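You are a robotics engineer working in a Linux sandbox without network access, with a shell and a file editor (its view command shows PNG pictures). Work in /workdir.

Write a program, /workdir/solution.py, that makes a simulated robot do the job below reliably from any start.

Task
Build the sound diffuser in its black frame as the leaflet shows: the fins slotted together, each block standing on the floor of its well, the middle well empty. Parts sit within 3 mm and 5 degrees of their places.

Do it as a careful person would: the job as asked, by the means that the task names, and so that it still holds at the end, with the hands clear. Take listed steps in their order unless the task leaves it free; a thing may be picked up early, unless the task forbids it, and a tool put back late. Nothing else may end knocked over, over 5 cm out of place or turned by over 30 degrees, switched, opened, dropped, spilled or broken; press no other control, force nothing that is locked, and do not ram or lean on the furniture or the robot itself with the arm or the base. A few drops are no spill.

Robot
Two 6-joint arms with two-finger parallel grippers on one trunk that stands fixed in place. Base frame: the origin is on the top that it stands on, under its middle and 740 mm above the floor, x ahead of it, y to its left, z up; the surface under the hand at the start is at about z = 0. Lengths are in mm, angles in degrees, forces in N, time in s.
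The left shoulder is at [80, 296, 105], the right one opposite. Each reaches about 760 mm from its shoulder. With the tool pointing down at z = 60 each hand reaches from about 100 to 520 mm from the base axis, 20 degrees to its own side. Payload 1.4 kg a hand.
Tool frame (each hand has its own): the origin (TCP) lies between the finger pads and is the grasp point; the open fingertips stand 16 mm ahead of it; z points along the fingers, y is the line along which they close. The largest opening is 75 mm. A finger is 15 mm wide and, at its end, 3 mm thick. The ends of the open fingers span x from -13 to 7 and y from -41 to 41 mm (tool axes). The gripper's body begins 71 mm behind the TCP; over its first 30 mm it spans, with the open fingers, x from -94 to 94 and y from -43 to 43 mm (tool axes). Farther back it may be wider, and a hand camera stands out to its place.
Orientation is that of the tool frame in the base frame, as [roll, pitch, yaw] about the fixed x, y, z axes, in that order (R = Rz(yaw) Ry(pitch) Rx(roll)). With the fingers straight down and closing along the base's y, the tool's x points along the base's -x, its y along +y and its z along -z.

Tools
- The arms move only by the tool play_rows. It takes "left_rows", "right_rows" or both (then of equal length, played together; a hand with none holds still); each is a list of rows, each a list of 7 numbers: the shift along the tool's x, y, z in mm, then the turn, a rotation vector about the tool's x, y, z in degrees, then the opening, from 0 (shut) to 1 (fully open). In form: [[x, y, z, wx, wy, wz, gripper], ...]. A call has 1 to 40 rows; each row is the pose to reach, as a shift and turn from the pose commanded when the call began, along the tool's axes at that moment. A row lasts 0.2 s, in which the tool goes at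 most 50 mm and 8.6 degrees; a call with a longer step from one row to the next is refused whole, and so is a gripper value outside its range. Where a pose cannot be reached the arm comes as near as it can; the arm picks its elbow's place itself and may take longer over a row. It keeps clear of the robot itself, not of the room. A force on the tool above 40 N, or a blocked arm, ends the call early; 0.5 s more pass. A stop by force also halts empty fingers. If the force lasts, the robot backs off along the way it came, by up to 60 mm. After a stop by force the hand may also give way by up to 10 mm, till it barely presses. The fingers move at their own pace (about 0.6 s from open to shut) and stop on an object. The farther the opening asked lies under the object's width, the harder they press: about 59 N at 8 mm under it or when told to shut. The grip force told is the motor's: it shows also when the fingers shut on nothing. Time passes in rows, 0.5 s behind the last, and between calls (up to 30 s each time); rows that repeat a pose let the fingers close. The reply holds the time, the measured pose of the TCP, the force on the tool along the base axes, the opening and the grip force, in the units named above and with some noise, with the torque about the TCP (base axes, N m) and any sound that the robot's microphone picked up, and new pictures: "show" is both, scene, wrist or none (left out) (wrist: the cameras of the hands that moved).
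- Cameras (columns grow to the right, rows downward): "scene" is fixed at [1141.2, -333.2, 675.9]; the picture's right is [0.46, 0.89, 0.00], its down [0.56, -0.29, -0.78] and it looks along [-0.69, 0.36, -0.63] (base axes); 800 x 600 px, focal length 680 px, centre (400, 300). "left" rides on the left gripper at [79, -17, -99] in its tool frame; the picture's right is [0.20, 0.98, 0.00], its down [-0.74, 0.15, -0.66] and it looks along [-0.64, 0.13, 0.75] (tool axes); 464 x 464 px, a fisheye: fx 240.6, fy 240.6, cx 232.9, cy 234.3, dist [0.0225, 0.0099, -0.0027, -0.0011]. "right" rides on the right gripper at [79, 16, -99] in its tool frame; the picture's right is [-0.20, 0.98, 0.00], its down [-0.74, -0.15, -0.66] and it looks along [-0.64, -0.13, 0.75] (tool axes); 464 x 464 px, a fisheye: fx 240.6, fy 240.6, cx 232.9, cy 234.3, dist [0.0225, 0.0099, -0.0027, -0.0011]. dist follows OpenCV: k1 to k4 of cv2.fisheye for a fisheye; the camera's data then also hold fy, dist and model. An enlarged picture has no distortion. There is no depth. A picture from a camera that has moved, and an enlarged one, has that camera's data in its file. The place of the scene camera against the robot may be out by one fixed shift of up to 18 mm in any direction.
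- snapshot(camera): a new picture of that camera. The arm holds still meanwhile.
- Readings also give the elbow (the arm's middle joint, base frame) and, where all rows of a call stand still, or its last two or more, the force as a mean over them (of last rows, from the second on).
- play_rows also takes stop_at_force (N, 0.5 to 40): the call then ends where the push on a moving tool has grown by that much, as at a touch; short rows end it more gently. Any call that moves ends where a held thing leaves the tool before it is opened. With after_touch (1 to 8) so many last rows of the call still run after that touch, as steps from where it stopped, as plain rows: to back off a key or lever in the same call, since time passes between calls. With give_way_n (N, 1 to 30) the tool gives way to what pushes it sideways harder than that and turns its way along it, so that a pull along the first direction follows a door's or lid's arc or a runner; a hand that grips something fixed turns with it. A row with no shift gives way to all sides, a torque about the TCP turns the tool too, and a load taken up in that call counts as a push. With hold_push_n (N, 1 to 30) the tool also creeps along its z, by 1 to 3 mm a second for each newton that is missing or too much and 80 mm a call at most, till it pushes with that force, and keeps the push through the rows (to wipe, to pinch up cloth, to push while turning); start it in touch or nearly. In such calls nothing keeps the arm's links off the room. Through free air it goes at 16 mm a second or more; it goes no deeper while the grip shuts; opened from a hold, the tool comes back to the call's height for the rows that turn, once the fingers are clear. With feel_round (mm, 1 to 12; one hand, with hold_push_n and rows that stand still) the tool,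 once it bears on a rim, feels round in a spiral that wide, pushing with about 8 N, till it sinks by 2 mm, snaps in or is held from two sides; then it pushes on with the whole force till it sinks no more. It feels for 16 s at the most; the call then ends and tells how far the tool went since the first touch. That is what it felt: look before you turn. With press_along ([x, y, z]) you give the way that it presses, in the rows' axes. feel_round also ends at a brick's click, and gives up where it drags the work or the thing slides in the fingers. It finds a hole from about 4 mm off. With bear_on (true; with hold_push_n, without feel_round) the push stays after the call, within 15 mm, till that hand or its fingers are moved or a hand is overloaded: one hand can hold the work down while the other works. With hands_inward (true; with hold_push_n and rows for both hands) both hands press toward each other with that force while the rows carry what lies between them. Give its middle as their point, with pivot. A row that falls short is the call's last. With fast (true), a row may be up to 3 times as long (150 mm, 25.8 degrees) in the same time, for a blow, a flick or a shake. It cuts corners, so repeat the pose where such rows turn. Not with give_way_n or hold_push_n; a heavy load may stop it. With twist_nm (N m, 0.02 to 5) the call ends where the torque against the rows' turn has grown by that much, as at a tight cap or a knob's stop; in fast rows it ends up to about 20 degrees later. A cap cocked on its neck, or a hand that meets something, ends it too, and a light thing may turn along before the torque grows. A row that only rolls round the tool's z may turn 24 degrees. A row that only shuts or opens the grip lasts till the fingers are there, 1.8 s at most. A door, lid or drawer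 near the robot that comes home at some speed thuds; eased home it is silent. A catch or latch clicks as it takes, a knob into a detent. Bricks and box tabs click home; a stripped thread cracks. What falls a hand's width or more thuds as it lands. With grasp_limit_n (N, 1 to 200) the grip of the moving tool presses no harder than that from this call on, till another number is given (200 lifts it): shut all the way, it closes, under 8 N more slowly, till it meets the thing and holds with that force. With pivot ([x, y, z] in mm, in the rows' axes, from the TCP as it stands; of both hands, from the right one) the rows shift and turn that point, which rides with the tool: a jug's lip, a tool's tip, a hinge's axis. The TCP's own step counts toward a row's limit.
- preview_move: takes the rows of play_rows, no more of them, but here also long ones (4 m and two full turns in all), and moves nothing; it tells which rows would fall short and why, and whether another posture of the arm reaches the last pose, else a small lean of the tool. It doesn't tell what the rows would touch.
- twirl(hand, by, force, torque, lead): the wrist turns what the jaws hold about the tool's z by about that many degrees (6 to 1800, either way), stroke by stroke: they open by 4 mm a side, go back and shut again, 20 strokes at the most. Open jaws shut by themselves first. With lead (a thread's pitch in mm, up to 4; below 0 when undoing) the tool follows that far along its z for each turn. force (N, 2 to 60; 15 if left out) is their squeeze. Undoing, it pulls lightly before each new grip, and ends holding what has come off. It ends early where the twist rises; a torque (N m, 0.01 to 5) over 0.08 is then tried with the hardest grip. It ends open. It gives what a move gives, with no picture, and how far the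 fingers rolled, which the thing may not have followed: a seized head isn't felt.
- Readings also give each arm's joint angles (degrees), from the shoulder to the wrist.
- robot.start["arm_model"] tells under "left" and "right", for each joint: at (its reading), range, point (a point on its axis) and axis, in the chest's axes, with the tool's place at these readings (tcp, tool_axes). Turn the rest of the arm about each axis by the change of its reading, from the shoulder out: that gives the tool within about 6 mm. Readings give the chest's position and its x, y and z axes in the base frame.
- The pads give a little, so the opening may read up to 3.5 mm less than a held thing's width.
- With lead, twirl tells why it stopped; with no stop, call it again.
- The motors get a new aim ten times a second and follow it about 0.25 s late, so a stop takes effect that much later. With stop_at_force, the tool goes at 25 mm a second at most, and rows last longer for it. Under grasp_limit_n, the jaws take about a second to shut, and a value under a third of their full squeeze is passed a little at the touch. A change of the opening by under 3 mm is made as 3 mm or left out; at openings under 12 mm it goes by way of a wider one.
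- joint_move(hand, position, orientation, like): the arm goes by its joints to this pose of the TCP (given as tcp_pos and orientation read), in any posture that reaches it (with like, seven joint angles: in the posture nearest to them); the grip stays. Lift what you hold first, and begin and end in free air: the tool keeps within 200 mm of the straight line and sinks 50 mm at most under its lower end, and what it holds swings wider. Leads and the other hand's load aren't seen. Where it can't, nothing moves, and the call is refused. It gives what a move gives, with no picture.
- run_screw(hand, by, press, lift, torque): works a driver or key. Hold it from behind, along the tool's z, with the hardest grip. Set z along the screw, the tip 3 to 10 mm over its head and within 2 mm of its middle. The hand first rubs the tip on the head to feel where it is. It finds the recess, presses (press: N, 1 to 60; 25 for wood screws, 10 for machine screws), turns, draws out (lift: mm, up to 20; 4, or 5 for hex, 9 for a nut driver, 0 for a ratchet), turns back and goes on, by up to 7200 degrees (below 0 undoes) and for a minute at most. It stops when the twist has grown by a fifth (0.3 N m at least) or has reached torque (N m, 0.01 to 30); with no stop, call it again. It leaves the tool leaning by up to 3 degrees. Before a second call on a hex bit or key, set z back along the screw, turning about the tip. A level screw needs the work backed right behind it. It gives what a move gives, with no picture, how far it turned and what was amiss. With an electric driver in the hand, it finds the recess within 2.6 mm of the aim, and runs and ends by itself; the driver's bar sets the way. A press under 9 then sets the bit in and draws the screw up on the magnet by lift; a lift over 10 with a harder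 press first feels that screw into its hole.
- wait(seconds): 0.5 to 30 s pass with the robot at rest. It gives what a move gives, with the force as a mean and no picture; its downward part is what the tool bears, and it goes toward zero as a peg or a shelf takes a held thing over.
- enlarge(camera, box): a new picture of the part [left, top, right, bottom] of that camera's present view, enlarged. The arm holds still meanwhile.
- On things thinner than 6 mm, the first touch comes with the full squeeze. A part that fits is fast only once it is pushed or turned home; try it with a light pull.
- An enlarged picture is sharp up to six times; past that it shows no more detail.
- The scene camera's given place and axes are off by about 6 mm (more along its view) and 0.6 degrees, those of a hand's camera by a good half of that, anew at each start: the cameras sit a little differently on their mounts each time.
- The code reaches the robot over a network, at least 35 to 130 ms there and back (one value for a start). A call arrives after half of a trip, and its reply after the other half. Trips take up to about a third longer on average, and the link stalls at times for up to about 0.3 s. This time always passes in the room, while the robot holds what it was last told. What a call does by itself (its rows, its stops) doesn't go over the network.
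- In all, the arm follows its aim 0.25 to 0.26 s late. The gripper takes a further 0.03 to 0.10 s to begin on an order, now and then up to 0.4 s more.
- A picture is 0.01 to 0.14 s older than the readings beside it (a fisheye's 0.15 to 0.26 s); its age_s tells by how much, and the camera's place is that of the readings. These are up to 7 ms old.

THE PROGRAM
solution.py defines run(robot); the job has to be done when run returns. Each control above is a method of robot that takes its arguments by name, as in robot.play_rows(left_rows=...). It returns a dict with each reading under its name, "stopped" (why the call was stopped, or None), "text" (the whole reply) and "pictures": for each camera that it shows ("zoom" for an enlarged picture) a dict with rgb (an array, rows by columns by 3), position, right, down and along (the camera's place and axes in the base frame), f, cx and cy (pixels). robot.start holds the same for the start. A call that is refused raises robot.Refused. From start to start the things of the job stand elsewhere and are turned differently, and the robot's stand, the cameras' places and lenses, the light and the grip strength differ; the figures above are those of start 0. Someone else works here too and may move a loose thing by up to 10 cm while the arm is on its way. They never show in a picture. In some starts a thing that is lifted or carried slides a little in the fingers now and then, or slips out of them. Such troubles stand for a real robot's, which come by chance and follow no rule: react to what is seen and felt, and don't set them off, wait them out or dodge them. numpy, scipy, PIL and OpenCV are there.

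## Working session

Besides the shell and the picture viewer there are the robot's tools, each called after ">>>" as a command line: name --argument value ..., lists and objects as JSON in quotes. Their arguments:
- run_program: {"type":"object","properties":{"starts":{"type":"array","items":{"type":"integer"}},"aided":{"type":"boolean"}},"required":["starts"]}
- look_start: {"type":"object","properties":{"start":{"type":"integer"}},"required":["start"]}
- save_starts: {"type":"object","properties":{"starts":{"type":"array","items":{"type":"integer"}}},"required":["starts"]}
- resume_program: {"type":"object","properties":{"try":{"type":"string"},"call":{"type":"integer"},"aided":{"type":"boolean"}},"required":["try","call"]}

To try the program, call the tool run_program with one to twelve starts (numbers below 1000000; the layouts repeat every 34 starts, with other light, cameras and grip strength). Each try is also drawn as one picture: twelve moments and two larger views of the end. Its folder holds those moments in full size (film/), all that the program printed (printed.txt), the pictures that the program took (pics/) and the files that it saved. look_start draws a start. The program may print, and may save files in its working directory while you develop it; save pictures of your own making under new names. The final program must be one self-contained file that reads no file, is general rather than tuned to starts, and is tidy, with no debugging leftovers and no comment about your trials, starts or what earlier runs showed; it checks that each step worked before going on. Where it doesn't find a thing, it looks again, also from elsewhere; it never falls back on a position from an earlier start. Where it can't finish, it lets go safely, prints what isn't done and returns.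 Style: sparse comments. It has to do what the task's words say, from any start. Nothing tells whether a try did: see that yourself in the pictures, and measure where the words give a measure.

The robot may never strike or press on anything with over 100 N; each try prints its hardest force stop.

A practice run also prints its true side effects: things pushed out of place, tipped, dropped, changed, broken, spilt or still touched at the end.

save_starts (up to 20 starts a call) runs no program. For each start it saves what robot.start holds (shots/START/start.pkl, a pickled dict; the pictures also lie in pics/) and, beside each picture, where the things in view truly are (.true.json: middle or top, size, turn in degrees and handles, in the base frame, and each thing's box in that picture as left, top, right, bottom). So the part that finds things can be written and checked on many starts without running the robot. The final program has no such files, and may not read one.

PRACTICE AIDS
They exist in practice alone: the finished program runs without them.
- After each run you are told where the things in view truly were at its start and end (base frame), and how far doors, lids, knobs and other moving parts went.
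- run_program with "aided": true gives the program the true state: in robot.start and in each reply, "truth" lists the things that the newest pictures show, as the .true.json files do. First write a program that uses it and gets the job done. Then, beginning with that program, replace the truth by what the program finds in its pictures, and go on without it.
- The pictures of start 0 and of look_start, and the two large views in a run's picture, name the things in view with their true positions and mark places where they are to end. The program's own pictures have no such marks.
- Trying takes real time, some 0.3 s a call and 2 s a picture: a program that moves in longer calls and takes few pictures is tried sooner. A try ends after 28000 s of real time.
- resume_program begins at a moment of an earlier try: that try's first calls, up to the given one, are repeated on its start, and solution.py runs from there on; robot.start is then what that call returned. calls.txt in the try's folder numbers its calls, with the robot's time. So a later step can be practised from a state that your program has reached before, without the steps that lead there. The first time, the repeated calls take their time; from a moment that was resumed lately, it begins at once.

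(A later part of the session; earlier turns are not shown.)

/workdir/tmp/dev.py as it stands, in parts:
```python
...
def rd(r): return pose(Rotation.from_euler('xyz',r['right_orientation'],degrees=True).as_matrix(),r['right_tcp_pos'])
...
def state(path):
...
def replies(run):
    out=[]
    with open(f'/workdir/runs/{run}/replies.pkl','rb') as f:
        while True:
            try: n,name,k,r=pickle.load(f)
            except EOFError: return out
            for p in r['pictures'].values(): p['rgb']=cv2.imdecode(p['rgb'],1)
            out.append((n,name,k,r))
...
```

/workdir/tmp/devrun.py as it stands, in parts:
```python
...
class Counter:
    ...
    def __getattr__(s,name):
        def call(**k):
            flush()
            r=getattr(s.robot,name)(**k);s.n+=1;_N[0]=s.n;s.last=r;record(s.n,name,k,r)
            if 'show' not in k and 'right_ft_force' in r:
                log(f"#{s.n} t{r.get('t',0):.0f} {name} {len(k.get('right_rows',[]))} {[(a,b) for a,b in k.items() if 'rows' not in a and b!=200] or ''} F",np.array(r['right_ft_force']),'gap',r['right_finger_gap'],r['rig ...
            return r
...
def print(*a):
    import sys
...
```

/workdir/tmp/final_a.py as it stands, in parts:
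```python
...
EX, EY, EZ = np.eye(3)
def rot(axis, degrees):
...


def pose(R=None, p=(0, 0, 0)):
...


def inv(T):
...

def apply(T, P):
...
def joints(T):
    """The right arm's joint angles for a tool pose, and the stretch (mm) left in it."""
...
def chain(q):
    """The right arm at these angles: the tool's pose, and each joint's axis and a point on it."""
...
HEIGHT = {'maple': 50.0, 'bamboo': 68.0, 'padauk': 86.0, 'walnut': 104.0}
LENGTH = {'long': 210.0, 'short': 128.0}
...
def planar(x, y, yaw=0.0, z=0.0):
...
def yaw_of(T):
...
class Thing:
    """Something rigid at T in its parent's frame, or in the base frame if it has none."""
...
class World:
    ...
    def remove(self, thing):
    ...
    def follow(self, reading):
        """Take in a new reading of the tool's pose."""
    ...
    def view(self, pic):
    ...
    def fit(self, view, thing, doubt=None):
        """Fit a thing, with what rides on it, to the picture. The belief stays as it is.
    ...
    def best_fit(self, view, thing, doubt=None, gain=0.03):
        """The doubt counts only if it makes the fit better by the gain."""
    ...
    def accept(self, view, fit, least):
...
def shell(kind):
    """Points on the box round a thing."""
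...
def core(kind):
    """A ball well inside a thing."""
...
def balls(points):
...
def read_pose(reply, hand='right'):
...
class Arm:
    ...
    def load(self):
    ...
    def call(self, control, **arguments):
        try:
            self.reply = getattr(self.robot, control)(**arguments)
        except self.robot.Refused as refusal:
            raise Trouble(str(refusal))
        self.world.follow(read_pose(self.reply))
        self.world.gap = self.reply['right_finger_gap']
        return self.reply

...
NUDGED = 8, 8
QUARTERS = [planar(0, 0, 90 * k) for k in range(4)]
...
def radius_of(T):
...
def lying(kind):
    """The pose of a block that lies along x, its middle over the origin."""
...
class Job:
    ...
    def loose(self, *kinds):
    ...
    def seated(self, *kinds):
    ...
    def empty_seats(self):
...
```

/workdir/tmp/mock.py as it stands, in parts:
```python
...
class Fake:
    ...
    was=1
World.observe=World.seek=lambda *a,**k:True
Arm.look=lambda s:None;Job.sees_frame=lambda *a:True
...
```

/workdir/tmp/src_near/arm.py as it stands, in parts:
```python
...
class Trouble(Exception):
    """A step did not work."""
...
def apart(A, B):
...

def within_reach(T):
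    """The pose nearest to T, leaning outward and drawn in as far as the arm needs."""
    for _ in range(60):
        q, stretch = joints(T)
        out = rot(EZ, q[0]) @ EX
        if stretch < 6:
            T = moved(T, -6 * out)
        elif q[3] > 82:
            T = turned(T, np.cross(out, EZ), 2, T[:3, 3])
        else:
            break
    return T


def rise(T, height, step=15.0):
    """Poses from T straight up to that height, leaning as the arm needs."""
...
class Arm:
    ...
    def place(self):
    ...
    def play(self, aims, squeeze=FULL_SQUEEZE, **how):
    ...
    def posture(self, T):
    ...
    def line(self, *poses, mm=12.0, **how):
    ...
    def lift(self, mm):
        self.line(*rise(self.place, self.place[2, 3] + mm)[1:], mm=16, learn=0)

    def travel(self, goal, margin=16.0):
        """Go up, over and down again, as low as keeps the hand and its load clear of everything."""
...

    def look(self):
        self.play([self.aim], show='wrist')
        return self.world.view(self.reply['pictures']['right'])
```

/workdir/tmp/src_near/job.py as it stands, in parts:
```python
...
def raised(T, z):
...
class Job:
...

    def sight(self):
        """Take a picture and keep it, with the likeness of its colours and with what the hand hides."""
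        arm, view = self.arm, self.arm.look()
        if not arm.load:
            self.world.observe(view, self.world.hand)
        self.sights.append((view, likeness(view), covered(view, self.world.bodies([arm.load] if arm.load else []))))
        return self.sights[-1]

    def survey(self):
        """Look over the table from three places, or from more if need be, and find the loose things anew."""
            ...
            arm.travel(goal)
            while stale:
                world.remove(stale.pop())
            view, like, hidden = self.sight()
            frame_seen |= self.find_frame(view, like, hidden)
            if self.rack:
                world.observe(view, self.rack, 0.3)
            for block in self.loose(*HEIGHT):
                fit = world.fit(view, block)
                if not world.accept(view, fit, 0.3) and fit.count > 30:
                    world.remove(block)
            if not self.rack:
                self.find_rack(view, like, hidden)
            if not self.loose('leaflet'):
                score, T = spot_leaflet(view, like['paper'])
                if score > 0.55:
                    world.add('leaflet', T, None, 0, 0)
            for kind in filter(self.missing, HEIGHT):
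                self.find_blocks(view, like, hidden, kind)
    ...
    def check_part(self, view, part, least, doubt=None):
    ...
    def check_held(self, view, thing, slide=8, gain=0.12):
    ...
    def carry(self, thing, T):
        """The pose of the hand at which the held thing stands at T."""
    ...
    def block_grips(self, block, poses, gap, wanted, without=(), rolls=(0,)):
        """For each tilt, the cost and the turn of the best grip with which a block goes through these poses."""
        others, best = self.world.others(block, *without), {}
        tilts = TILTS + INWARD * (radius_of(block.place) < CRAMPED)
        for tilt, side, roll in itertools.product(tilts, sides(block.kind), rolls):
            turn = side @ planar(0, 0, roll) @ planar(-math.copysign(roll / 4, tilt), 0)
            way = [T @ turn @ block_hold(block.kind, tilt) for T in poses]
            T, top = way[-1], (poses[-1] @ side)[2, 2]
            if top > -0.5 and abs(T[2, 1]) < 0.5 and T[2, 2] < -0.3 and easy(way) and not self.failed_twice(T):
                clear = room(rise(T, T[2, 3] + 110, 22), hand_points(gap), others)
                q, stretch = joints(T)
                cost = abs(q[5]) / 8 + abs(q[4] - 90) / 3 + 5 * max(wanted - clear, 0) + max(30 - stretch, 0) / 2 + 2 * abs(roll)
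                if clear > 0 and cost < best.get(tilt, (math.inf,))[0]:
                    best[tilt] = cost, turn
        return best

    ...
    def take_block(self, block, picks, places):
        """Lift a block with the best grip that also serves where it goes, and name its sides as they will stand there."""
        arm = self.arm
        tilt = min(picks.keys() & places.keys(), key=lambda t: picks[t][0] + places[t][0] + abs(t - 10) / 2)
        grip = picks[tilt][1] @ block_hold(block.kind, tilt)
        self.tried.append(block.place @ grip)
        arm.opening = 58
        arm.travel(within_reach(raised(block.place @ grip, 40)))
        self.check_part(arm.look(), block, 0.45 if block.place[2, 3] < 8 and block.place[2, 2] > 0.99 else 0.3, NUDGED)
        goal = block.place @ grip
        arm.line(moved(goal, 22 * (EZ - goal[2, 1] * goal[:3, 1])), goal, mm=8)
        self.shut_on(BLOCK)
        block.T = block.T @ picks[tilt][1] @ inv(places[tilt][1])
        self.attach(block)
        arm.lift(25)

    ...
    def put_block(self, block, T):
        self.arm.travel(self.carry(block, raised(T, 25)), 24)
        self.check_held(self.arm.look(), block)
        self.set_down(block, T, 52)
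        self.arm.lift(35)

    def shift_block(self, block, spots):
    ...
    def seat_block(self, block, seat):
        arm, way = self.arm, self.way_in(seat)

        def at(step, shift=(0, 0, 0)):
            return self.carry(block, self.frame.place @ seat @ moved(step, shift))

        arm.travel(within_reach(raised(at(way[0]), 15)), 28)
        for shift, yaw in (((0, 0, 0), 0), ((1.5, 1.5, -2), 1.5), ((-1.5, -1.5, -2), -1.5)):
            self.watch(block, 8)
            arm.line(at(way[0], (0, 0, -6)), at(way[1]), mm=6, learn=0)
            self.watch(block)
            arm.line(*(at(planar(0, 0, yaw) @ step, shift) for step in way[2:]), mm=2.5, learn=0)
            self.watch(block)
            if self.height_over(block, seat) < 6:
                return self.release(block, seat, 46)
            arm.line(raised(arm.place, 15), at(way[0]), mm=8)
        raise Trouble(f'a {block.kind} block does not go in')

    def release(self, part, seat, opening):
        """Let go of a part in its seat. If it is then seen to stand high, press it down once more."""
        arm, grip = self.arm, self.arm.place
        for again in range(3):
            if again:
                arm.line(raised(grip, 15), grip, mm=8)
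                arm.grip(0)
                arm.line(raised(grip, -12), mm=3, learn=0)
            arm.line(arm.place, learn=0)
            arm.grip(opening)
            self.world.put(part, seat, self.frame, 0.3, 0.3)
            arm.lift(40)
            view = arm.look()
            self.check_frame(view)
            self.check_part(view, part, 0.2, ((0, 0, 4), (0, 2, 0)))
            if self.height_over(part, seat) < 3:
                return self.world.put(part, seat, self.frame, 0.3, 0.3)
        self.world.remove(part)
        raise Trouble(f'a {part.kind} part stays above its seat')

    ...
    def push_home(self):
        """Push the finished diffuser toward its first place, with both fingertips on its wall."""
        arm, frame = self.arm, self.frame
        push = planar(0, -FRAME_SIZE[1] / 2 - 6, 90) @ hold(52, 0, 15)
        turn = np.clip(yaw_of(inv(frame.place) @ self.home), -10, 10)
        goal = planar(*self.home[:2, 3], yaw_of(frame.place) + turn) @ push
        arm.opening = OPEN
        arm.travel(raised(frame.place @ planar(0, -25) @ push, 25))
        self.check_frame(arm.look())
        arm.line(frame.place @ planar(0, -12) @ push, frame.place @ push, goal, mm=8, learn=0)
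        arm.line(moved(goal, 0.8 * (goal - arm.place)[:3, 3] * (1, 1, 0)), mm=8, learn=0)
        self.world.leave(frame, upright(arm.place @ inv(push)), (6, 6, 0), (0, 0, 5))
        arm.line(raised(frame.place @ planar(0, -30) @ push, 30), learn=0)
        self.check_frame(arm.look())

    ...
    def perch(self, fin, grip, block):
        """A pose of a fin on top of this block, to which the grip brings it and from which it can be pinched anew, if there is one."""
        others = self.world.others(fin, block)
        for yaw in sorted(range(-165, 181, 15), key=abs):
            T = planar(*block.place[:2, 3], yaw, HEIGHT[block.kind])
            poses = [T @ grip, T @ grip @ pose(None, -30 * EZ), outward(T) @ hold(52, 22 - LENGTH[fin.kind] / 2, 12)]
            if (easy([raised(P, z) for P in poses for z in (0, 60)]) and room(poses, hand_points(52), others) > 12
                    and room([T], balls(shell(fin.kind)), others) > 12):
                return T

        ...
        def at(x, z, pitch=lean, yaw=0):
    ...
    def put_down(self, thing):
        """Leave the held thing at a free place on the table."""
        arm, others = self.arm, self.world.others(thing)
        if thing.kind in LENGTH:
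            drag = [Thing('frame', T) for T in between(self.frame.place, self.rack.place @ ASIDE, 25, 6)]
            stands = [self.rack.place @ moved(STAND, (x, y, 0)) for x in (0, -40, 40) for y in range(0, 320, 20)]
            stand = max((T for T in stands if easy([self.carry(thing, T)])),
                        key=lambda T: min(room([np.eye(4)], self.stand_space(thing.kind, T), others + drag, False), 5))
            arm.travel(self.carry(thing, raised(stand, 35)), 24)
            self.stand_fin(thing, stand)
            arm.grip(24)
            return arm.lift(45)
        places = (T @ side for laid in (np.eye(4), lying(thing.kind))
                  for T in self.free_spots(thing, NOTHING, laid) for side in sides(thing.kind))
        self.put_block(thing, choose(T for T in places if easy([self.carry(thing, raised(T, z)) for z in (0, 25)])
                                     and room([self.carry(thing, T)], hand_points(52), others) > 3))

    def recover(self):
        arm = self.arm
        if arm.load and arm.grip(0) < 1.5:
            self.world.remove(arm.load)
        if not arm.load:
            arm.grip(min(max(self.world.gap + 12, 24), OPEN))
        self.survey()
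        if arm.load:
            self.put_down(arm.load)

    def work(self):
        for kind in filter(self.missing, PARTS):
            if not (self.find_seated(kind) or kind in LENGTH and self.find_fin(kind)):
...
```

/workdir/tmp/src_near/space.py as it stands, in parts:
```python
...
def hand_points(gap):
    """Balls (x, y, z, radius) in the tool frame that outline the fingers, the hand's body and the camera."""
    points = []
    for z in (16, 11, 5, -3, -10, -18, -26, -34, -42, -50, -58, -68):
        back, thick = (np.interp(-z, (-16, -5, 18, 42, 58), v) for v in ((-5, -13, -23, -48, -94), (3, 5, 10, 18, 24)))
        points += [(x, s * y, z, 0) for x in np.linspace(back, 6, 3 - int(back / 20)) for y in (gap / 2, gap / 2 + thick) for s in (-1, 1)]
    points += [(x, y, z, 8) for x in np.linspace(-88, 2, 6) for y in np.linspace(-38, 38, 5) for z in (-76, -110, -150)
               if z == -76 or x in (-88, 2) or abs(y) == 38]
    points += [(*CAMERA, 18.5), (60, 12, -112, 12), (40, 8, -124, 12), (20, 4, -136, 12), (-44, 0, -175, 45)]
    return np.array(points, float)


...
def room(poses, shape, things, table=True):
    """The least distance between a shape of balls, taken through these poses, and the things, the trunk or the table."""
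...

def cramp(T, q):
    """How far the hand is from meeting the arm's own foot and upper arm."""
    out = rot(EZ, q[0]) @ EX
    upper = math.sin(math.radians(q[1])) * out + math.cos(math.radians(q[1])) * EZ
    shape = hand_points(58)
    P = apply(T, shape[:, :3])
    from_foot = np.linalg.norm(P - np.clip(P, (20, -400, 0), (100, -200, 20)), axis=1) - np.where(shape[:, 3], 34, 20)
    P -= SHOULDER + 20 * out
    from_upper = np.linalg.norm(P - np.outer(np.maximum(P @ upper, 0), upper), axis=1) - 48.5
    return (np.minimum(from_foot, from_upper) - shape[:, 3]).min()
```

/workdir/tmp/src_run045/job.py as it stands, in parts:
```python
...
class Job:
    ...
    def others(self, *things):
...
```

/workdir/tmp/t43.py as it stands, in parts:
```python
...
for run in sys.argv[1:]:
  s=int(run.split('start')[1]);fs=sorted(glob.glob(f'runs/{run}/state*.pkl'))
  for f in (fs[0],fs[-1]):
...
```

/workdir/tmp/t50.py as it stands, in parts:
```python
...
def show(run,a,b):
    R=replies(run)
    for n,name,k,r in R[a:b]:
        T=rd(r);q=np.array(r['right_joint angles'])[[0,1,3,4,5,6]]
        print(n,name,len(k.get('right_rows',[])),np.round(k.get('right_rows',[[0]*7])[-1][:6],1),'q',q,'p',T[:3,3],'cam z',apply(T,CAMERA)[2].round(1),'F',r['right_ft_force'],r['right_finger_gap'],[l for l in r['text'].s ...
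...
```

View /workdir/tmp/a.jpg

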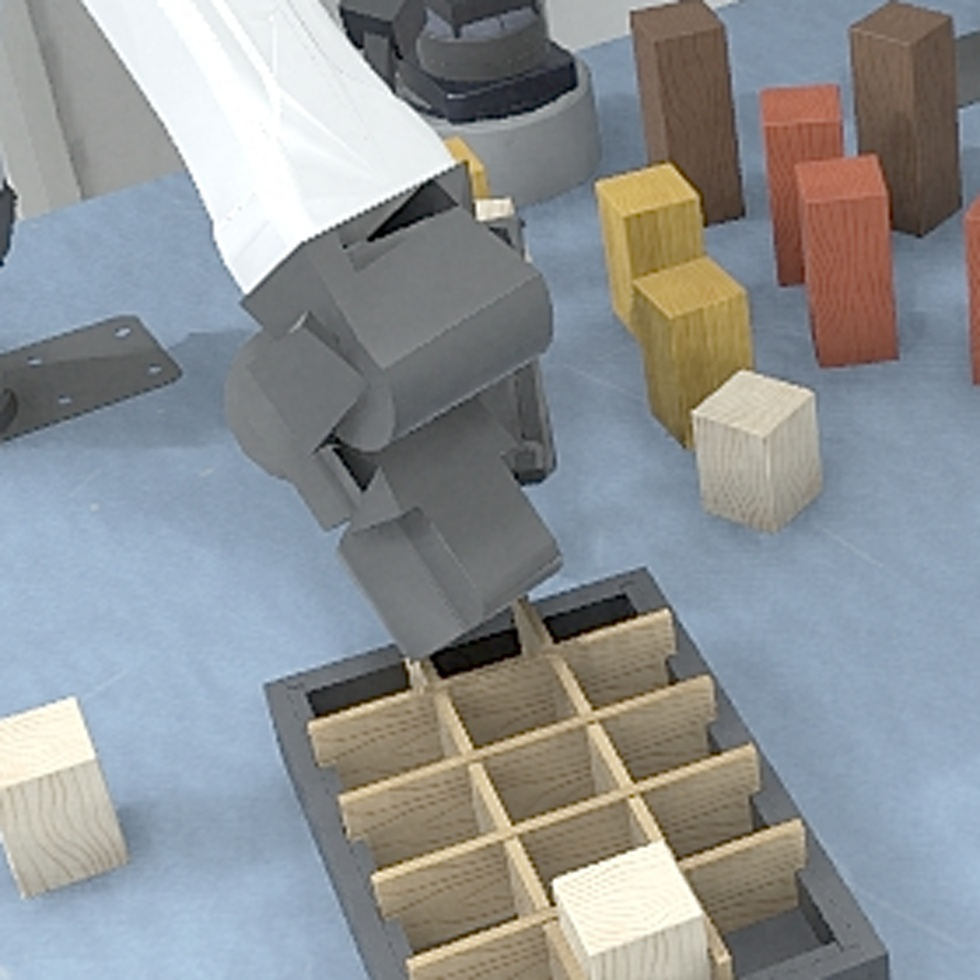

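```bash
cd /workdir && sed -n 1,60p tmp/dev.py | cut -c1-220; sed -n 845,866p runs/072_start232/log.txt | cut -c1-170; sed -n 1085,1135p runs/072_start232/log.txt | cut -c1-170
```

```text
import json,pickle,os,sys,glob
for _f in ('kin','shapes','view','world','find','space','arm','job'): exec(compile(open(f'/workdir/src/{_f}.py').read(),_f+'.py','exec'))
np.set_printoptions(precision=2,suppress=True,linewidth=200)
def loadpic(f):
    j=json.load(open(f+'.json'));j['rgb']=cv2.imread(f+'.png')[:,:,::-1];return j
def body(kind,T): return (T,SHAPES[kind],MATERIAL[kind])
def draw(view,e,sc=2,g=0.7,w=None):
    im=(255*(view.rgb[:,:,::-1]/255.)**g).astype(np.uint8);im=cv2.resize(im,None,fx=sc,fy=sc,interpolation=cv2.INTER_CUBIC)
    if w is None: w=e.nearest(np.zeros(len(e.P)),1.2)[1]
    for u,k in zip(e.uv,w): cv2.circle(im,tuple(np.int32(((u+.5)*sc-.5)*16)),16,(0,255,0) if k>.25 else (0,0,255),-1,cv2.LINE_AA,4)
    return im
def fitcam(view,bodies,wanted,reaches=(30,20,12,6,4,3),extra=None):
    for reach in reaches:
        e=Edges(view,bodies,wanted,reach);c=e.P.mean(0)
        J=np.column_stack([e.slope,np.cross(e.P-c,e.slope)]);d=np.zeros(6)
        for wd in (reach/1.5,reach/2,reach/3,reach/3):
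            o,w=e.nearest(J@d,wd)
            d=np.linalg.solve((J.T*w)@J+np.diag([1e-2]*3+[1e2]*3),(J.T*w)@o)
        view.T=inv(pose(None,c)@twist(d)@pose(None,-c))@view.T
    e=Edges(view,bodies,wanted,4);o,w=e.nearest(np.zeros(len(e.P)),1.5)
    return e,np.sqrt((w*o*o).sum()/w.sum()),w.mean()
def rd(r): return pose(Rotation.from_euler('xyz',r['right_orientation'],degrees=True).as_matrix(),r['right_tcp_pos'])
def truth(s):
    T={}
    for c in ('scene','left','right'):
        j=json.load(open(f'/workdir/shots/{s%34}/pics/000_{c}.true.json'))
        for t in (j if isinstance(j,list) else j.get('things',j)): T[(t['name'],round(t['centre'][0]),round(t['centre'][1]))]=t
    return list(T.values())
def overlay(view,bodies,sc=1.5,g=.75):
    return draw(view,Edges(view,bodies,range(len(bodies)-1),3,4),sc,g)
def state(path):
    def build(o,seen):
        if isinstance(o,dict) and '__c' in o:
            if id(o) not in seen:
                seen[id(o)]=x=object.__new__(globals()[o['__c']]);x.__dict__.update({k:build(v,seen) for k,v in o.items() if k!='__c'})
            return seen[id(o)]
        if isinstance(o,(list,tuple)): return type(o)([build(v,seen) for v in o])
        if isinstance(o,dict): return {k:build(v,seen) for k,v in o.items()}
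        return o
    job=object.__new__(Job);job.tried=[];job.__dict__.update(build(pickle.load(open('/workdir/runs/'+path,'rb')),{}));return job
def replies(run):
    out=[]
    with open(f'/workdir/runs/{run}/replies.pkl','rb') as f:
        while True:
            try: n,name,k,r=pickle.load(f)
            except EOFError: return out
            for p in r['pictures'].values(): p['rgb']=cv2.imdecode(p['rgb'],1)
            out.append((n,name,k,r))
def scatter(sets,xr,yr,title='',w=380,h=300):
    im=np.full((h,w,3),255,np.uint8)
    X=lambda x:int((x-xr[0])/(xr[1]-xr[0])*w);Y=lambda y:int(h-(y-yr[0])/(yr[1]-yr[0])*h)
    for v in np.arange(math.ceil(yr[0]),yr[1],max(1,round((yr[1]-yr[0])/8))): cv2.line(im,(0,Y(v)),(w,Y(v)),(220,220,220));cv2.putText(im,f'{v:g}',(2,Y(v)),0,.35,(0,0,0))
    for v in np.linspace(*xr,5)[1:-1]: cv2.line(im,(X(v),0),(X(v),h),(220,220,220));cv2.putText(im,f'{v:.3g}',(X(v),h-4),0,.35,(0,0,0))
    for (x,y),c in zip(sets,[(0,0,255),(0,160,0),(255,0,0),(0,0,0),(0,160,255),(200,0,200)]*5):
        for a,b in zip(x,y): cv2.circle(im,(X(a),Y(b)),2,c,-1)
    cv2.putText(im,title,(30,14),0,.45,(0,0,0));cv2.rectangle(im,(0,0),(w-1,h-1),(0,0,0));return im
     line to [ 382.34 -193.05  125.75] miss [0.08 0.43 1.61] [-0.01 -0.09 -0.04]
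#293 look at [ 382.6  -192.57  127.46]
     fit frame q0.56 n724 [-0.4   0.18  0.63] [ 0.11 -0.06  0.06]
     fit frame? q0.57 n721 [-0.42  0.2   0.64] [ 0.13 -0.06  0.07]
     fit bamboo q0.53 n67 [ 0.43  0.04 -0.54] [ 0.36 -0.21  0.03]
     fit bamboo? q0.52 n67 [ 0.31  0.09 -0.36] [ 0.36 -0.22  0.03]
=== saved 293 in
=== fill_well padauk [82. 41. 18.]
#294 t575 play_rows 20  F [3.7 5.3 2.3] gap 58.1 0.1 
#295 look at [181.79  26.23 127.32]
     fit padauk q0.81 n103 [-1.81  1.22  0.35] [-0.08  0.28 -0.41]
     fit padauk? q0.81 n103 [-1.77  1.27  0.3 ] [-0.1   0.26 -0.49]
#296 t578 play_rows 6  F [ 0.  -0.7  1.8] gap 58.1 0.0 
     line to [181.25  27.3   87.55] miss [-0.4   0.37  0.21] [-0.07  0.12  0.01]
#297 t579 play_rows 1  F [-0.1  0.1  1.2] gap 35.3 53.4 
#298 t580 play_rows 2  F [ 0.6 -0.8 -3.9] gap 35.3 54.1 
     line to [180.6   27.98 112.28] miss [-1.05 -1.2  -2.57] [-0.81  0.39  0.19]
#299 t586 play_rows 26  F [-10.5  -3.6  -6.6] gap 35.3 53.6 
#300 look at [ 549.33 -178.37  200.46]
     fit frame q0.16 n388 [ 2.09 -0.14  3.68] [-0.28  0.12 -0.25]
     fit frame? q0.56 n429 [13.36  3.19 10.54] [ 0.12 -1.35 -0.14]
!!! TROUBLE Trouble('the frame is not where it was') fill_well:1456 seat_block:1417 watch:1877 watch:1281 check_frame:1263
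=== survey missing [] not upright [('padauk', array([194.1 ,  76.41, 203.65]))] frame [ 464.35 -207.14]
=== saved 366 survey
=== put_down ('padauk', array([194.1 ,  76.41, 203.65]))
=== put_block ('padauk', array([194.1 ,  76.41, 203.65])) [180.   -22.52   0.  ]
#367 t720 play_rows 21  F [2.3 2.1 1. ] gap 35.3 53.9 
#368 look at [176.09 -29.65 111.15]
     fit padauk q0.77 n102 [0.46 0.01 0.38] [-0.25 -0.18  0.39]
     fit padauk? q0.77 n103 [ 0.43 -0.02  0.5 ] [-0.18 -0.23  0.49]
#369 t722 play_rows 6  F [0.6 1.  6.6] gap 35.3 53.6 
     line to [177.77 -27.6   84.62] miss [0.01 1.37 2.43] [0.28 0.12 0.16]
#370 t723 play_rows 1  F [-1.3 -0.2 -0.4] gap 52.1 0.1 
#371 t724 play_rows 3  F [ 0.4 -0.1 -2.5] gap 52.1 0.1 
     line to [177.47 -26.57 118.9 ] miss [0.25 1.55 2.26] [ 0.33 -0.19  0.13]
=== fill_well padauk [82. 41. 18.]
#372 t726 play_rows 1  F [-0.8 -1.6 -2.2] gap 58.4 0.0 
#373 look at [178.35 -24.24 128.92]
     fit padauk q0.73 n103 [-0.25  0.47 -0.68] [-0.25  0.38  0.19]
     fit padauk? q0.74 n103 [-0.25  0.47 -0.68] [-0.26  0.38  0.17]
#374 t729 play_rows 6  F [-0.2 -0.7  3.1] gap 58.4 0.1 
     line to [177.49 -26.18  87.55] miss [-0.04  0.29  1.12] [ 0.21 -0.02  0.04]
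#375 t730 play_rows 1  F [ 0.  -1.5  2.9] gap 35.3 53.6 
#376 t732 play_rows 2  F [-0.7 -1.5 -5. ] gap 35.3 54.4 
     line to [177.3  -25.66 113.25] miss [-1.87 -3.08 -1.26] [-0.42  0.1   0.22]
#377 t737 play_rows 23  F [1.8 1.  0.3] gap 35.3 53.8 
#378 look at [ 548.71 -176.49  190.07]
     fit frame q0.57 n414 [ 3.64 -0.48  2.56] [-0.06 -0.16 -0.3 ]
     fit frame? q0.57 n414 [ 3.61 -0.46  2.57] [-0.07 -0.1  -0.33]
     fit padauk q0.79 n104 [-0.4   0.44  0.6 ] [0.36 0.41 0.04]
     fit padauk? q0.79 n104 [-0.43  0.44  0.59] [ 0.36  0.45 -0.  ]
   REL [-4.99  4.38 81.89] [-0.35  2.24  0.7 ]
#379 t740 play_rows 8  F [7.1 3.1 2.4] gap 35.3 53.6 
     line to [ 552.03 -178.07  147.69] miss [-0.61  0.39 -7.1 ] [-0.02  1.03  0.2 ]
#380 look at [ 551.42 -177.69  140.39]
     fit frame q0.55 n514 [-1.48 -2.17 -0.65] [-0.19 -0.02 -0.02]
     fit frame? q0.55 n513 [-1.52 -2.15 -0.61] [-0.19 -0.01 -0.03]
     fit padauk q0.71 n84 [-0.11 -0.08 -0.04] [-0.09  0.13  0.04]
     fit padauk? q0.71 n84 [-0.26 -0.05 -0.05] [-0.08  0.23  0.04]
   REL [ 2.78  6.06 35.19] [-0.13  1.11  0.25]
#381 t748 play_rows 30  F [2.8 1.  6.6] gap 35.3 53.8 
     line to [ 546.71 -181.95   97.7 ] miss [ 0.31 -1.15  5.84] [ 0.21 -0.17 -0.13]
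#382 look at [ 547.13 -183.03  103.71]
     fit frame q0.56 n609 [-0.38 -0.14 -1.64] [-0.11  0.16 -0.01]
     fit frame? q0.56 n609 [-0.39 -0.13 -1.64] [-0.11  0.16 -0.01]
     fit padauk q0.62 n41 [-0.1  -0.05  0.02] [-0.06 -0.01  0.13]
     fit padauk? q0.62 n41 [ 1.43 -0.23 -0.23] [-0.2  -1.45 -0.17]
   REL [ 1.18 -0.46 -0.2 ] [ 0.33 -0.32 -0.  ]
=== release ('padauk', array([ 554.1 , -183.89,   17.8 ])) [82. 41. 18.]
#383 t750 play_rows 1  F [-0.2  0.2  3.3] gap 35.3 53.7 
     line to [ 547.22 -183.05  105.45] miss [-0.1   0.32  0.19] [0.01 0.   0.01]
#384 t751 play_rows 1  F [1.  0.9 1.8] gap 46.2 0.0 
#385 t753 play_rows 3  F [-1.7 -0.5 -1.5] gap 46.2 0.0 
```

```bash
cd /workdir && python - <<'E'
exec(open('tmp/dev.py').read())
R=replies('072_start232')
for n,name,k,r in R:
    if n in (298,299,300,301,302,303,324,325,326,351,352,376,377,378,379,380): print(n,r['right_joint angles'],r['right_tcp_pos'],r['right_ft_force'],round(joints(rd(r))[1],1),r.get('stopped'),[l for l in r['text'].split('\n') if ':' not in l][:2])
E
python - <<'E'
import pickle
s=pickle.load(open('/workdir/shots/0/start.pkl','rb'))
for j in s['arm_model']['right']['joints']: print(j['range'])
E
```

```text
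298 [65.2, -3.2, 0.0, 113.1, 32.6, 76.3, -20.9] [193.1, 45.1, 127.1] [0.6, -0.8, -3.9] 181.9 None []
299 [16.4, 42.4, 0.0, 29.7, 69.7, 105.8, 22.9] [575.0, -178.5, 219.7] [-10.5, -3.6, -6.6] 4.9 None []
300 [16.3, 42.4, 0.0, 30.3, 70.4, 105.8, 22.9] [572.0, -180.1, 214.5] [-10.9, -2.8, -6.9] 5.5 None []
  File "<stdin>", line 4, in <module>
KeyError: 'right_joint angles'
Traceback (most recent call last):
  File "<stdin>", line 3, in <module>
KeyError: 'joints'
```

```bash
cd /workdir && cat > tmp/t130.py <<'E'
exec(open('tmp/dev.py').read())
def reps(run):
    with open(f'/workdir/runs/{run}/replies.pkl','rb') as f:
        while True:
            try: yield pickle.load(f)
            except EOFError: return
rows=[]
for run in sorted(glob.glob('runs/067_*')+glob.glob('runs/072_*')+glob.glob('runs/061_*')):
    last=None
    for n,name,k,r in reps(run[5:]):
        if 'right_tcp_pos' not in r: continue
        if k.get('show') and last is not None:
            q,s=joints(rd(r));d=np.array(r['right_tcp_pos'])-last['right_tcp_pos']
            rows.append((s,np.linalg.norm(d),r['right_ft_force'][0],run[5:],n,q,d,r['right_finger_gap']))
        last=r
S=np.array([r[:3] for r in rows])
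for a,b in ((0,5),(5,6),(6,7),(7,8),(8,10),(10,12),(12,15),(15,20),(20,40),(40,400)):
    m=(S[:,0]>=a)&(S[:,0]<b)
    if m.any(): print(a,b,m.sum(),np.percentile(S[m,1],[50,90,99,100]),np.percentile(S[m,2],[0,10,50,90]))
for r in sorted(rows,key=lambda r:-r[1])[:16]: print(r[3],r[4],round(r[0],1),r[5].round(),r[6],r[2],r[7])
E
python tmp/t130.py
```

```text
0 5 2 [1.22 1.78 1.91 1.92] [-5.9  -5.35 -3.15 -0.95]
5 6 8 [0.42 2.64 5.86 6.21] [-10.9   -6.49  -1.15   1.43]
6 7 10 [0.32 0.69 2.24 2.41] [-7.2  -6.57 -5.35  1.15]
7 8 8 [0.37 6.08 6.75 6.82] [-9.2  -9.2  -5.95 -1.17]
8 10 33 [0.28 0.93 2.94 3.11] [-7.5  -6.2  -3.6   1.68]
10 12 38 [0.32 1.57 5.78 7.13] [-7.3  -6.29 -1.55  5.27]
12 15 52 [0.31 1.17 2.17 2.36] [-7.6  -6.09 -1.3   5.25]
15 20 152 [0.39 1.23 3.3  5.03] [-8.3  -6.09 -1.4   6.39]
20 40 487 [0.22 1.05 3.05 5.64] [-8.3  -5.94 -0.4   6.1 ]
40 400 2669 [0.17 0.64 1.39 4.5 ] [-6.5 -4.   1.3  4.6]
072_start233 357 10.8 [ 4. 40. 37. 73. 96. 15.] [ 0.3 -0.6 -7.1] -1.6 35.3
072_start232 352 7.7 [ 17.  41.  34.  68. 106.  23.] [-3.  -0.6 -6.1] -9.2 35.3
072_start232 300 5.5 [ 16.  42.  30.  70. 106.  23.] [-3.  -1.6 -5.2] -10.9 35.3
072_start232 326 7.6 [ 17.  41.  33.  68. 106.  23.] [-2.2 -0.5 -5.3] -9.2 35.3
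067_start218 143 20.2 [ 28.  59.  46.  17. 112.  15.] [1.7 0.9 5.3] 10.7 24.1
072_start232 105 21.1 [ 25.  58.  47.  20. 110.  15.] [-2.  -0.8 -4.8] 9.9 24.1
072_start232 195 17.8 [10. 42. 44. 67. 99. 19.] [-1.6 -0.8 -4.7] 0.3 35.0
072_start232 257 54.9 [ 18.  29.  67.  55. 104.  27.] [-2.4 -0.2 -3.8] 5.0 35.3
067_start218 167 20.6 [ 31.  60.  46.  14. 112.  17.] [-1.  -0.7 -4.2] 6.1 24.1
061_start214 118 27.0 [ 20.  56.  51.  20. 106.  13.] [-1.  -0.5 -3.8] 0.2 24.0
061_start210 113 21.8 [ 23.  60.  47.  19. 109.  19.] [-1.4 -0.6 -3.5] 2.1 24.0
061_start211 21 12.0 [24. 52. 39. 73. 95. 10.] [1.7 0.9 2.9] 3.9 30.0
072_start232 427 17.4 [ 4. 39. 44. 68. 97. 15.] [-0.8  0.8 -3.2] 6.7 35.3
072_start234 312 18.4 [ 15.  37.  44.  62. 108.  21.] [-0.2  0.1  3.2] 7.0 35.3
061_start210 21 8.6 [ 45.  48.  35.  68.  77. -18.] [-1.3 -0.4 -2.8] -5.6 58.2
061_start210 89 24.3 [ 19.  57.  49.  21. 105.  17.] [-0.7 -0.5 -2.8] -0.6 24.0
```

```bash
cd /workdir && python - <<'E'
import re
def sub(p,a,b):
    s=open(p).read();assert s.count(a)==1,(p,a,s.count(a));open(p,'w').write(s.replace(a,b))
sub('src/arm.py','''    def look(self):
        self.play([self.aim], show='wrist')
        return''','''    def look(self):
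        """Take a picture, and another while the arm still sways."""
        for _ in range(4):
            before = self.world.reading
            self.play([self.aim], show='wrist')
            if apart(before, self.world.reading)[0] < 2.5:
                break
        return''')
sub('src/arm.py','''        self.line(*rise(self.place, self.place[2, 3] + mm)[1:], mm=16, learn=0)''',
'''        self.run([self.posture(T) for T in rise(self.place, self.place[2, 3] + mm)[1:]], learn=0)''')
sub('src/arm.py','def within_reach(T):','def within_reach(T, spare=6):')
sub('src/arm.py','if stretch < 6:','if stretch < spare:')
sub('src/space.py','''(-44, 0, -175, 45)]
''','''(-44, 0, -175, 45)]
    points += [(*(rot(EZ, roll) @ (-70, 0, 0) + (-44, 0, -166)), 32) for roll in (-40, 0, 40)]
''')
sub('src/space.py',"that outline the fingers, the hand's body and the camera.","that outline the fingers, the hand's body, the camera and the wrist.")
sub('src/job.py','arm.travel(within_reach(raised(at(way[0]), 15)), 28)','arm.travel(within_reach(raised(at(way[0]), 15), 14), 28)')
sub('src/job.py','''            self.put_down(arm.load)

    def work''','''            self.put_down(arm.load)
            self.survey()

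    def work''')
sub('src/job.py','''        self.check_held(self.arm.look(), block)
        self.set_down''','''        self.check_held(self.arm.look(), block)
        if room([self.carry(block, T)], hand_points(40), self.world.others(block)) < -4:
            raise Trouble('a block has turned in the fingers')
        self.set_down''')
sub('src/job.py','''        turn = np.clip(yaw_of(inv(frame.place) @ self.home), -10, 10)
''','''        home = inv(frame.place) @ self.home
        turn = np.clip(max(yaw_of(home), 5 - math.degrees(math.atan2(*home[:2, 3]))), -10, 10)
''')
E
for f in $(grep -l "not upright \[('\(maple\|bamboo\|padauk\|walnut\)" runs/0[4-7]*/log.txt); do grep -B0 -A1 "not upright \[('\(maple\|bamboo\)" $f | sed 's/array//g; s/=== survey missing//' | tr '\n' ' ' | sed "s|=== saved|\n$f|g" | cut -c1-150 >/dev/null; done; grep -c "" /dev/null; grep -A1 "not upright \[.*\(maple\|bamboo\)', array(\[[^]]* 1[6-9]\.[0-9 ]*\]" runs/0[4-7]*/log.txt | grep saved | sed 's/runs.//; s/.log.txt-=== saved//; s/ survey//' | tr '\n' ';'
```

```text
0
045_start153 260;046_start162 26;048_start103 257;048_start103 289;048_start103 346;048_start122 194;048_start122 243;048_start122 292;048_start35 201;048_start35 239;048_start35 336;048_start41 313;048_start69 269;048_start69 304;049_start177 272;051_start193 288;051_start196 251;060_start128 355;067_start218 268;067_start225 286;
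```

```bash
cd /workdir && cat > tmp/t131.py <<'E'
exec(open('tmp/dev.py').read())
def stood(b):
    m=apply(b.place,core(b.kind)[0,:3]);a=b.place[:3,2]
    return planar(*m[:2],math.degrees(math.atan2(a[1],a[0])))
def trial(job,view,b,T):
    old=b.T;b.T=T;q=job.world.best_fit(view,b,NUDGED).quality;b.T=old;return round(q,2)
cases='045_start153 260;046_start162 26;048_start103 257;048_start122 194;048_start35 201;048_start41 313;048_start69 269;049_start177 272;051_start193 288;051_start196 251;060_start128 355;067_start218 268;067_start225 286'
for c in cases.split(';'):
    run,n0=c.split();n0=int(n0)
    try: job=state(f'{run}/state{n0:03d}.pkl');R=replies(run)
    except Exception as e: print(run,repr(e));continue
    w=job.world
    lyingb=[b for b in job.loose(*HEIGHT) if abs(b.place[2,2])<.3]
    for n,name,k,r in R:
        if n<=n0 or 'right_tcp_pos' not in r: continue
        w.follow(read_pose(r));w.gap=r['right_finger_gap']
        if k.get('show') and w.gap>55 and lyingb:
            b=min(lyingb,key=lambda b:np.linalg.norm(b.place[:3,3]-w.hand.place[:3,3]))
            if np.linalg.norm(apply(b.place,core(b.kind)[0,:3])-w.hand.place[:3,3])<80:
                v=w.view(r['pictures']['right']);print(run,n,b.kind,'truly lying: lying',trial(job,v,b,b.T),'stood',trial(job,v,b,stood(b)));break
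        if n>n0+40: break
# standing maples taken for lying ones
for run in ('067_start215','067_start216','067_start217','072_start234'):
    R=replies(run)
    for f in sorted(glob.glob(f'runs/{run}/state*.pkl')):
        n0=int(f[-7:-4]);job=state(f[5:]);w=job.world
        if not job.empty_seats() or job.empty_seats()[0][0]!='maple' or len(job.seated('maple'))%2: continue
        for n,name,k,r in R:
            if n0<n<=n0+2 and 'right_tcp_pos' in r:
                w.follow(read_pose(r));w.gap=r['right_finger_gap']
                if k.get('show'):
                    b=min(job.loose('maple'),key=lambda b:np.linalg.norm(b.place[:3,3]-w.hand.place[:3,3]));v=w.view(r['pictures']['right'])
                    T=b.T;out=[]
                    for Q in QUARTERS[:2]:
                        b.T=T@Q@lying('maple');out.append((trial(job,v,b,b.T),trial(job,v,b,stood(b))))
                    print(run,n,'truly standing (lying, stood)',out)
E
timeout 500 python tmp/t131.py
```

```text
045_start153 292 bamboo truly lying: lying 0.86 stood 0.4
046_start162 28 maple truly lying: lying 0.92 stood 0.65
048_start122 226 maple truly lying: lying 0.81 stood 0.62
048_start41 315 maple truly lying: lying 0.89 stood 0.58
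048_start69 294 bamboo truly lying: lying 0.0 stood 0.08
049_start177 289 maple truly lying: lying 0.86 stood 0.62
051_start193 290 bamboo truly lying: lying 0.88 stood 0.39
051_start196 283 bamboo truly lying: lying 0.7 stood 0.36
067_start218 270 bamboo truly lying: lying 0.86 stood 0.39
067_start225 288 bamboo truly lying: lying 0.88 stood 0.4
067_start215 196 truly standing (lying, stood) [(0.56, 0.78), (0.31, 0.78)]
067_start215 226 truly standing (lying, stood) [(0.51, 0.72), (0.28, 0.72)]
067_start216 169 truly standing (lying, stood) [(0.53, 0.78), (0.39, 0.78)]
067_start216 199 truly standing (lying, stood) [(0.42, 0.8), (0.54, 0.8)]
067_start217 169 truly standing (lying, stood) [(0.35, 0.66), (0.45, 0.66)]
067_start217 199 truly standing (lying, stood) [(0.4, 0.77), (0.5, 0.77)]
072_start234 202 truly standing (lying, stood) [(0.55, 0.69), (0.34, 0.69)]
072_start234 232 truly standing (lying, stood) [(0.54, 0.71), (0.3, 0.71)]
```

```bash
cd /workdir && python - <<'E'
def sub(p,a,b):
    s=open(p).read();assert s.count(a)==1,(p,a,s.count(a));open(p,'w').write(s.replace(a,b))
sub('src/job.py','''    def sight(self):
''','''    def mistaken(self, view, block):
        """Whether a block that seemed to lie fits the picture better standing."""
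        T = block.T
        if T[2, 2] > 0.9:
            return False
        stood = planar(*apply(T, core(block.kind)[0, :3])[:2], math.degrees(math.atan2(T[1, 2], T[0, 2])))
        stands, lies = (self.world.best_fit(view, block, NUDGED).quality for block.T in (stood, T))
        return stands > max(lies + 0.05, 0.47)

    def sight(self):
''')
sub('src/job.py','''                fit = world.fit(view, block)
                if not world.accept(view, fit, 0.3) and fit.count > 30:
''','''                fit = world.fit(view, block)
                if self.mistaken(view, block) or not world.accept(view, fit, 0.3) and fit.count > 30:
''')
sub('src/job.py','''        self.check_part(arm.look(), block, 0.45 if''','''        view = arm.look()
        if self.mistaken(view, block):
            raise Trouble(f'a {block.kind} block stands that seemed to lie')
        self.check_part(view, block, 0.45 if''')
E
cat > tmp/t132.py <<'E'
exec(open('tmp/dev.py').read())
cases='045_start153 260;046_start162 26;048_start122 194;048_start41 313;049_start177 272;051_start193 288;051_start196 251;067_start218 268;067_start225 286'
for c in cases.split(';'):
    run,n0=c.split();n0=int(n0)
    job=state(f'{run}/state{n0:03d}.pkl');R=replies(run);w=job.world;out=[]
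    lyingb=[b for b in job.loose(*HEIGHT) if abs(b.place[2,2])<.3]
    for n,name,k,r in R:
        if n0-6<n<=n0 and k.get('show'):
            w.follow(read_pose(r));w.gap=r['right_finger_gap'];v=w.view(r['pictures']['right'])
            for b in lyingb: T=b.T;out.append(job.mistaken(v,b));assert b.T is T
    print(run,out)
for run in ('067_start215','067_start216','072_start234'):
    R=replies(run);job=state(f'{run}/state009.pkl');w=job.world;out=[]
    for n,name,k,r in R:
        if 2<n<=9 and k.get('show'):
            w.follow(read_pose(r));w.gap=r['right_finger_gap'];v=w.view(r['pictures']['right']);o=''
            for b in job.loose('maple'):
                T=b.T
                for Q in QUARTERS[:2]: b.T=T@Q@lying('maple');o+='X' if job.mistaken(v,b) else '.'
                b.T=T
            out.append(o)
    print(run,out)
E
timeout 500 python tmp/t132.py; sed -i 's/^World.observe=World.seek=/Job.mistaken=lambda *a:False\nWorld.observe=World.seek=/' tmp/mock.py
(timeout 500 python tmp/mock.py $(ls -d runs/067_start2{15,16,17,18,19,20}/state009.pkl) > tmp/m1.txt 2>&1 &  timeout 500 python tmp/mock.py $(ls -d runs/067_start2{21,22,23,24,25,26}/state009.pkl) > tmp/m2.txt 2>&1; wait); cat tmp/m1.txt tmp/m2.txt
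```

```text
045_start153 [False, False, False]
046_start162 [False, False, False]
048_start122 [False, False, False]
048_start41 [False, False, False]
049_start177 [False, False, False]
051_start193 [False, False, False]
051_start196 [False, False, False]
067_start218 [False, False, False]
067_start225 [False, False, False]
067_start215 ['XXXXXXXX', '..XXXXXX', '........']
067_start216 ['XXXXXXXX', '......XX', '....XXXX']
072_start234 ['XXXXXX.X', '..XX.XXX', '......XX']
067_start215/state009.pkl ok 261 671 cpu 22 [ 2. 16.]
067_start216/state009.pkl ok 256 666 cpu 19 [1. 0.]
067_start217/state009.pkl ok 253 639 cpu 17 [2. 7.]
067_start218/state009.pkl ok 269 693 cpu 30 [0. 4.]
067_start219/state009.pkl ok 261 650 cpu 24 [2. 6.]
067_start220/state009.pkl ok 262 674 cpu 24 [ 2. 11.]
067_start221/state009.pkl ok 262 668 cpu 23 [1. 4.]
067_start222/state009.pkl ok 262 657 cpu 22 [2. 7.]
067_start223/state009.pkl ok 253 643 cpu 17 [ 1. 12.]
067_start224/state009.pkl ok 261 660 cpu 23 [1. 5.]
067_start225/state009.pkl ok 261 654 cpu 25 [2. 9.]
067_start226/state009.pkl ok 253 649 cpu 19 [ 2. 13.]
```

```bash
cd /workdir && grep -l "right_fin\|lying(" tmp/t*.py | xargs ls -t | head; cat > tmp/t133.py <<'E'
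__name__='x';exec(open('/workdir/tmp/mock.py').read())
if sys.argv[1]=='old':
    hp=hand_points;hand_points=functools.cache(lambda g:hp(g)[:-3])
rng=np.random.default_rng(5);res=[]
states=[s[5:] for r in ('067_start215','067_start216','067_start220') for s in sorted(glob.glob(f'runs/{r}/state*.pkl'))]
def fresh(path):
    job=state(path);job.arm.robot=r=Fake(job);job.arm.lead*=0;job.arm.aim=job.world.q.copy();r.T=chain(job.arm.aim)[0];return job
for n in range(int(sys.argv[2])):
    while True:
        job=fresh(states[rng.integers(len(states))])
        if job.empty_seats() and (job.empty_seats()[0][0] in LENGTH)==(n%4==3) and job.seated('long'): break
    kind,seat=job.empty_seats()[0];b=job.loose(kind)[0]
    for o in job.loose(kind)[1:] if kind in HEIGHT else (): job.world.remove(o)
    while True:
        b.parent=None;P=planar(rng.uniform(200,600),rng.uniform(-330,30),rng.uniform(0,360))
        b.T=P@(lying(kind) if kind in HEIGHT else pose(rot(EX,90),(0,17,2)))
        if radius_of(P)<560 and room([b.T],balls(shell(kind)),job.world.others(b),False)>3: break
    try: (job.fill_well if kind in HEIGHT else job.fill_grooves)(kind,seat);res.append('ok')
    except Exception as e: res.append(f'[{n} {kind} {P[:2,3].round()} {e}]')
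print(sys.argv[1],res.count('ok'),len(res),*[r for r in res if r!='ok'])
E
(timeout 550 python tmp/t133.py old 60 > tmp/m1.txt 2>&1 &  timeout 550 python tmp/t133.py new 60 > tmp/m2.txt 2>&1; wait); cat tmp/m1.txt tmp/m2.txt
```

```text
tmp/t132.py
tmp/t131.py
tmp/t130.py
tmp/t83.py
tmp/t82.py
tmp/t75.py
tmp/t73.py
tmp/t71.py
tmp/t53.py
tmp/t50.py
old 60 60
new 56 60 [7 short [543. -32.] a place is out of reach] [23 short [ 224. -230.] a place is out of reach] [31 short [ 263. -265.] a place is out of reach] [47 long [ 372. -330.] a place is out of reach]
```

```bash
cd /workdir && python - <<'E'
def sub(p,a,b):
    s=open(p).read();assert s.count(a)==1,(p,a,s.count(a));open(p,'w').write(s.replace(a,b))
sub('src/space.py','''    points += [(*(rot(EZ, roll) @ (-70, 0, 0) + (-44, 0, -166)), 32) for roll in (-40, 0, 40)]
''','')
sub('src/space.py',"that outline the fingers, the hand's body, the camera and the wrist.","that outline the fingers, the hand's body and the camera.")
sub('src/space.py','''def cramp(T, q):''','''def hand_room(poses, gap, things):
    """The room of the hand and of the wrist's motor, which does not roll with it."""
    wrists = [T @ planar(-44, 0, -joints(T)[0][5], -166) for T in poses]
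    return min(room(poses, hand_points(gap), things), room(wrists, np.array([(-70, 0, 0, 40.0)]), things))


def cramp(T, q):''')
sub('src/job.py','room([self.carry(block, T)], hand_points(40), self.world.others(block)) < -4','hand_room([self.carry(block, T)], 40, self.world.others(block)) < -4')
sub('src/job.py','room(rise(T, T[2, 3] + 110, 22), hand_points(gap), others)','hand_room(rise(T, T[2, 3] + 110, 22), gap, others)')
sub('src/job.py','room([self.carry(thing, T)], hand_points(52), others) > 3','hand_room([self.carry(thing, T)], 52, others) > 3')
sub('src/job.py','room(poses, hand_points(52), others) > 12','hand_room(poses, 52, others) > 12')
E
python - <<'E'
exec(open('/workdir/tmp/dev.py').read())
T=pose(Rotation.from_euler('xyz',[165.2,-62.5,157.4],degrees=True).as_matrix(),[221.7,-114.3,101.4])
print(apply(T@planar(-44,0,-joints(T)[0][5],-166),(-70,0,0)),chain(joints(T)[0])[2][4]-70*chain(joints(T)[0])[1][4])
things=[Thing('frame',planar(485,-214,-9)),Thing('long',planar(489,-194,-9,18)),Thing('long',planar(482,-235,-9,18)),Thing('short',planar(424,-204,81,18))]
print(hand_room([T],36,things))
E
(timeout 550 python tmp/t133.py new 80 > tmp/m1.txt 2>&1 &  timeout 500 python tmp/mock.py $(ls -d runs/067_start2{15,16,17,18,21,22,23,24}/state009.pkl) > tmp/m2.txt 2>&1; wait); cat tmp/m1.txt tmp/m2.txt
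```

```text
[ 399.8  -203.43   83.67] [ 400.01 -203.6    83.81]
-4.3688824965958375
new 80 80
067_start215/state009.pkl ok 261 672 cpu 21 [ 2. 16.]
067_start216/state009.pkl ok 253 655 cpu 16 [1. 0.]
067_start217/state009.pkl ok 253 639 cpu 16 [2. 7.]
067_start218/state009.pkl ok 269 693 cpu 25 [0. 4.]
067_start221/state009.pkl ok 262 666 cpu 22 [1. 4.]
067_start222/state009.pkl ok 262 657 cpu 19 [2. 7.]
067_start223/state009.pkl ok 253 641 cpu 16 [ 1. 12.]
067_start224/state009.pkl ok 261 661 cpu 19 [1. 5.]
```

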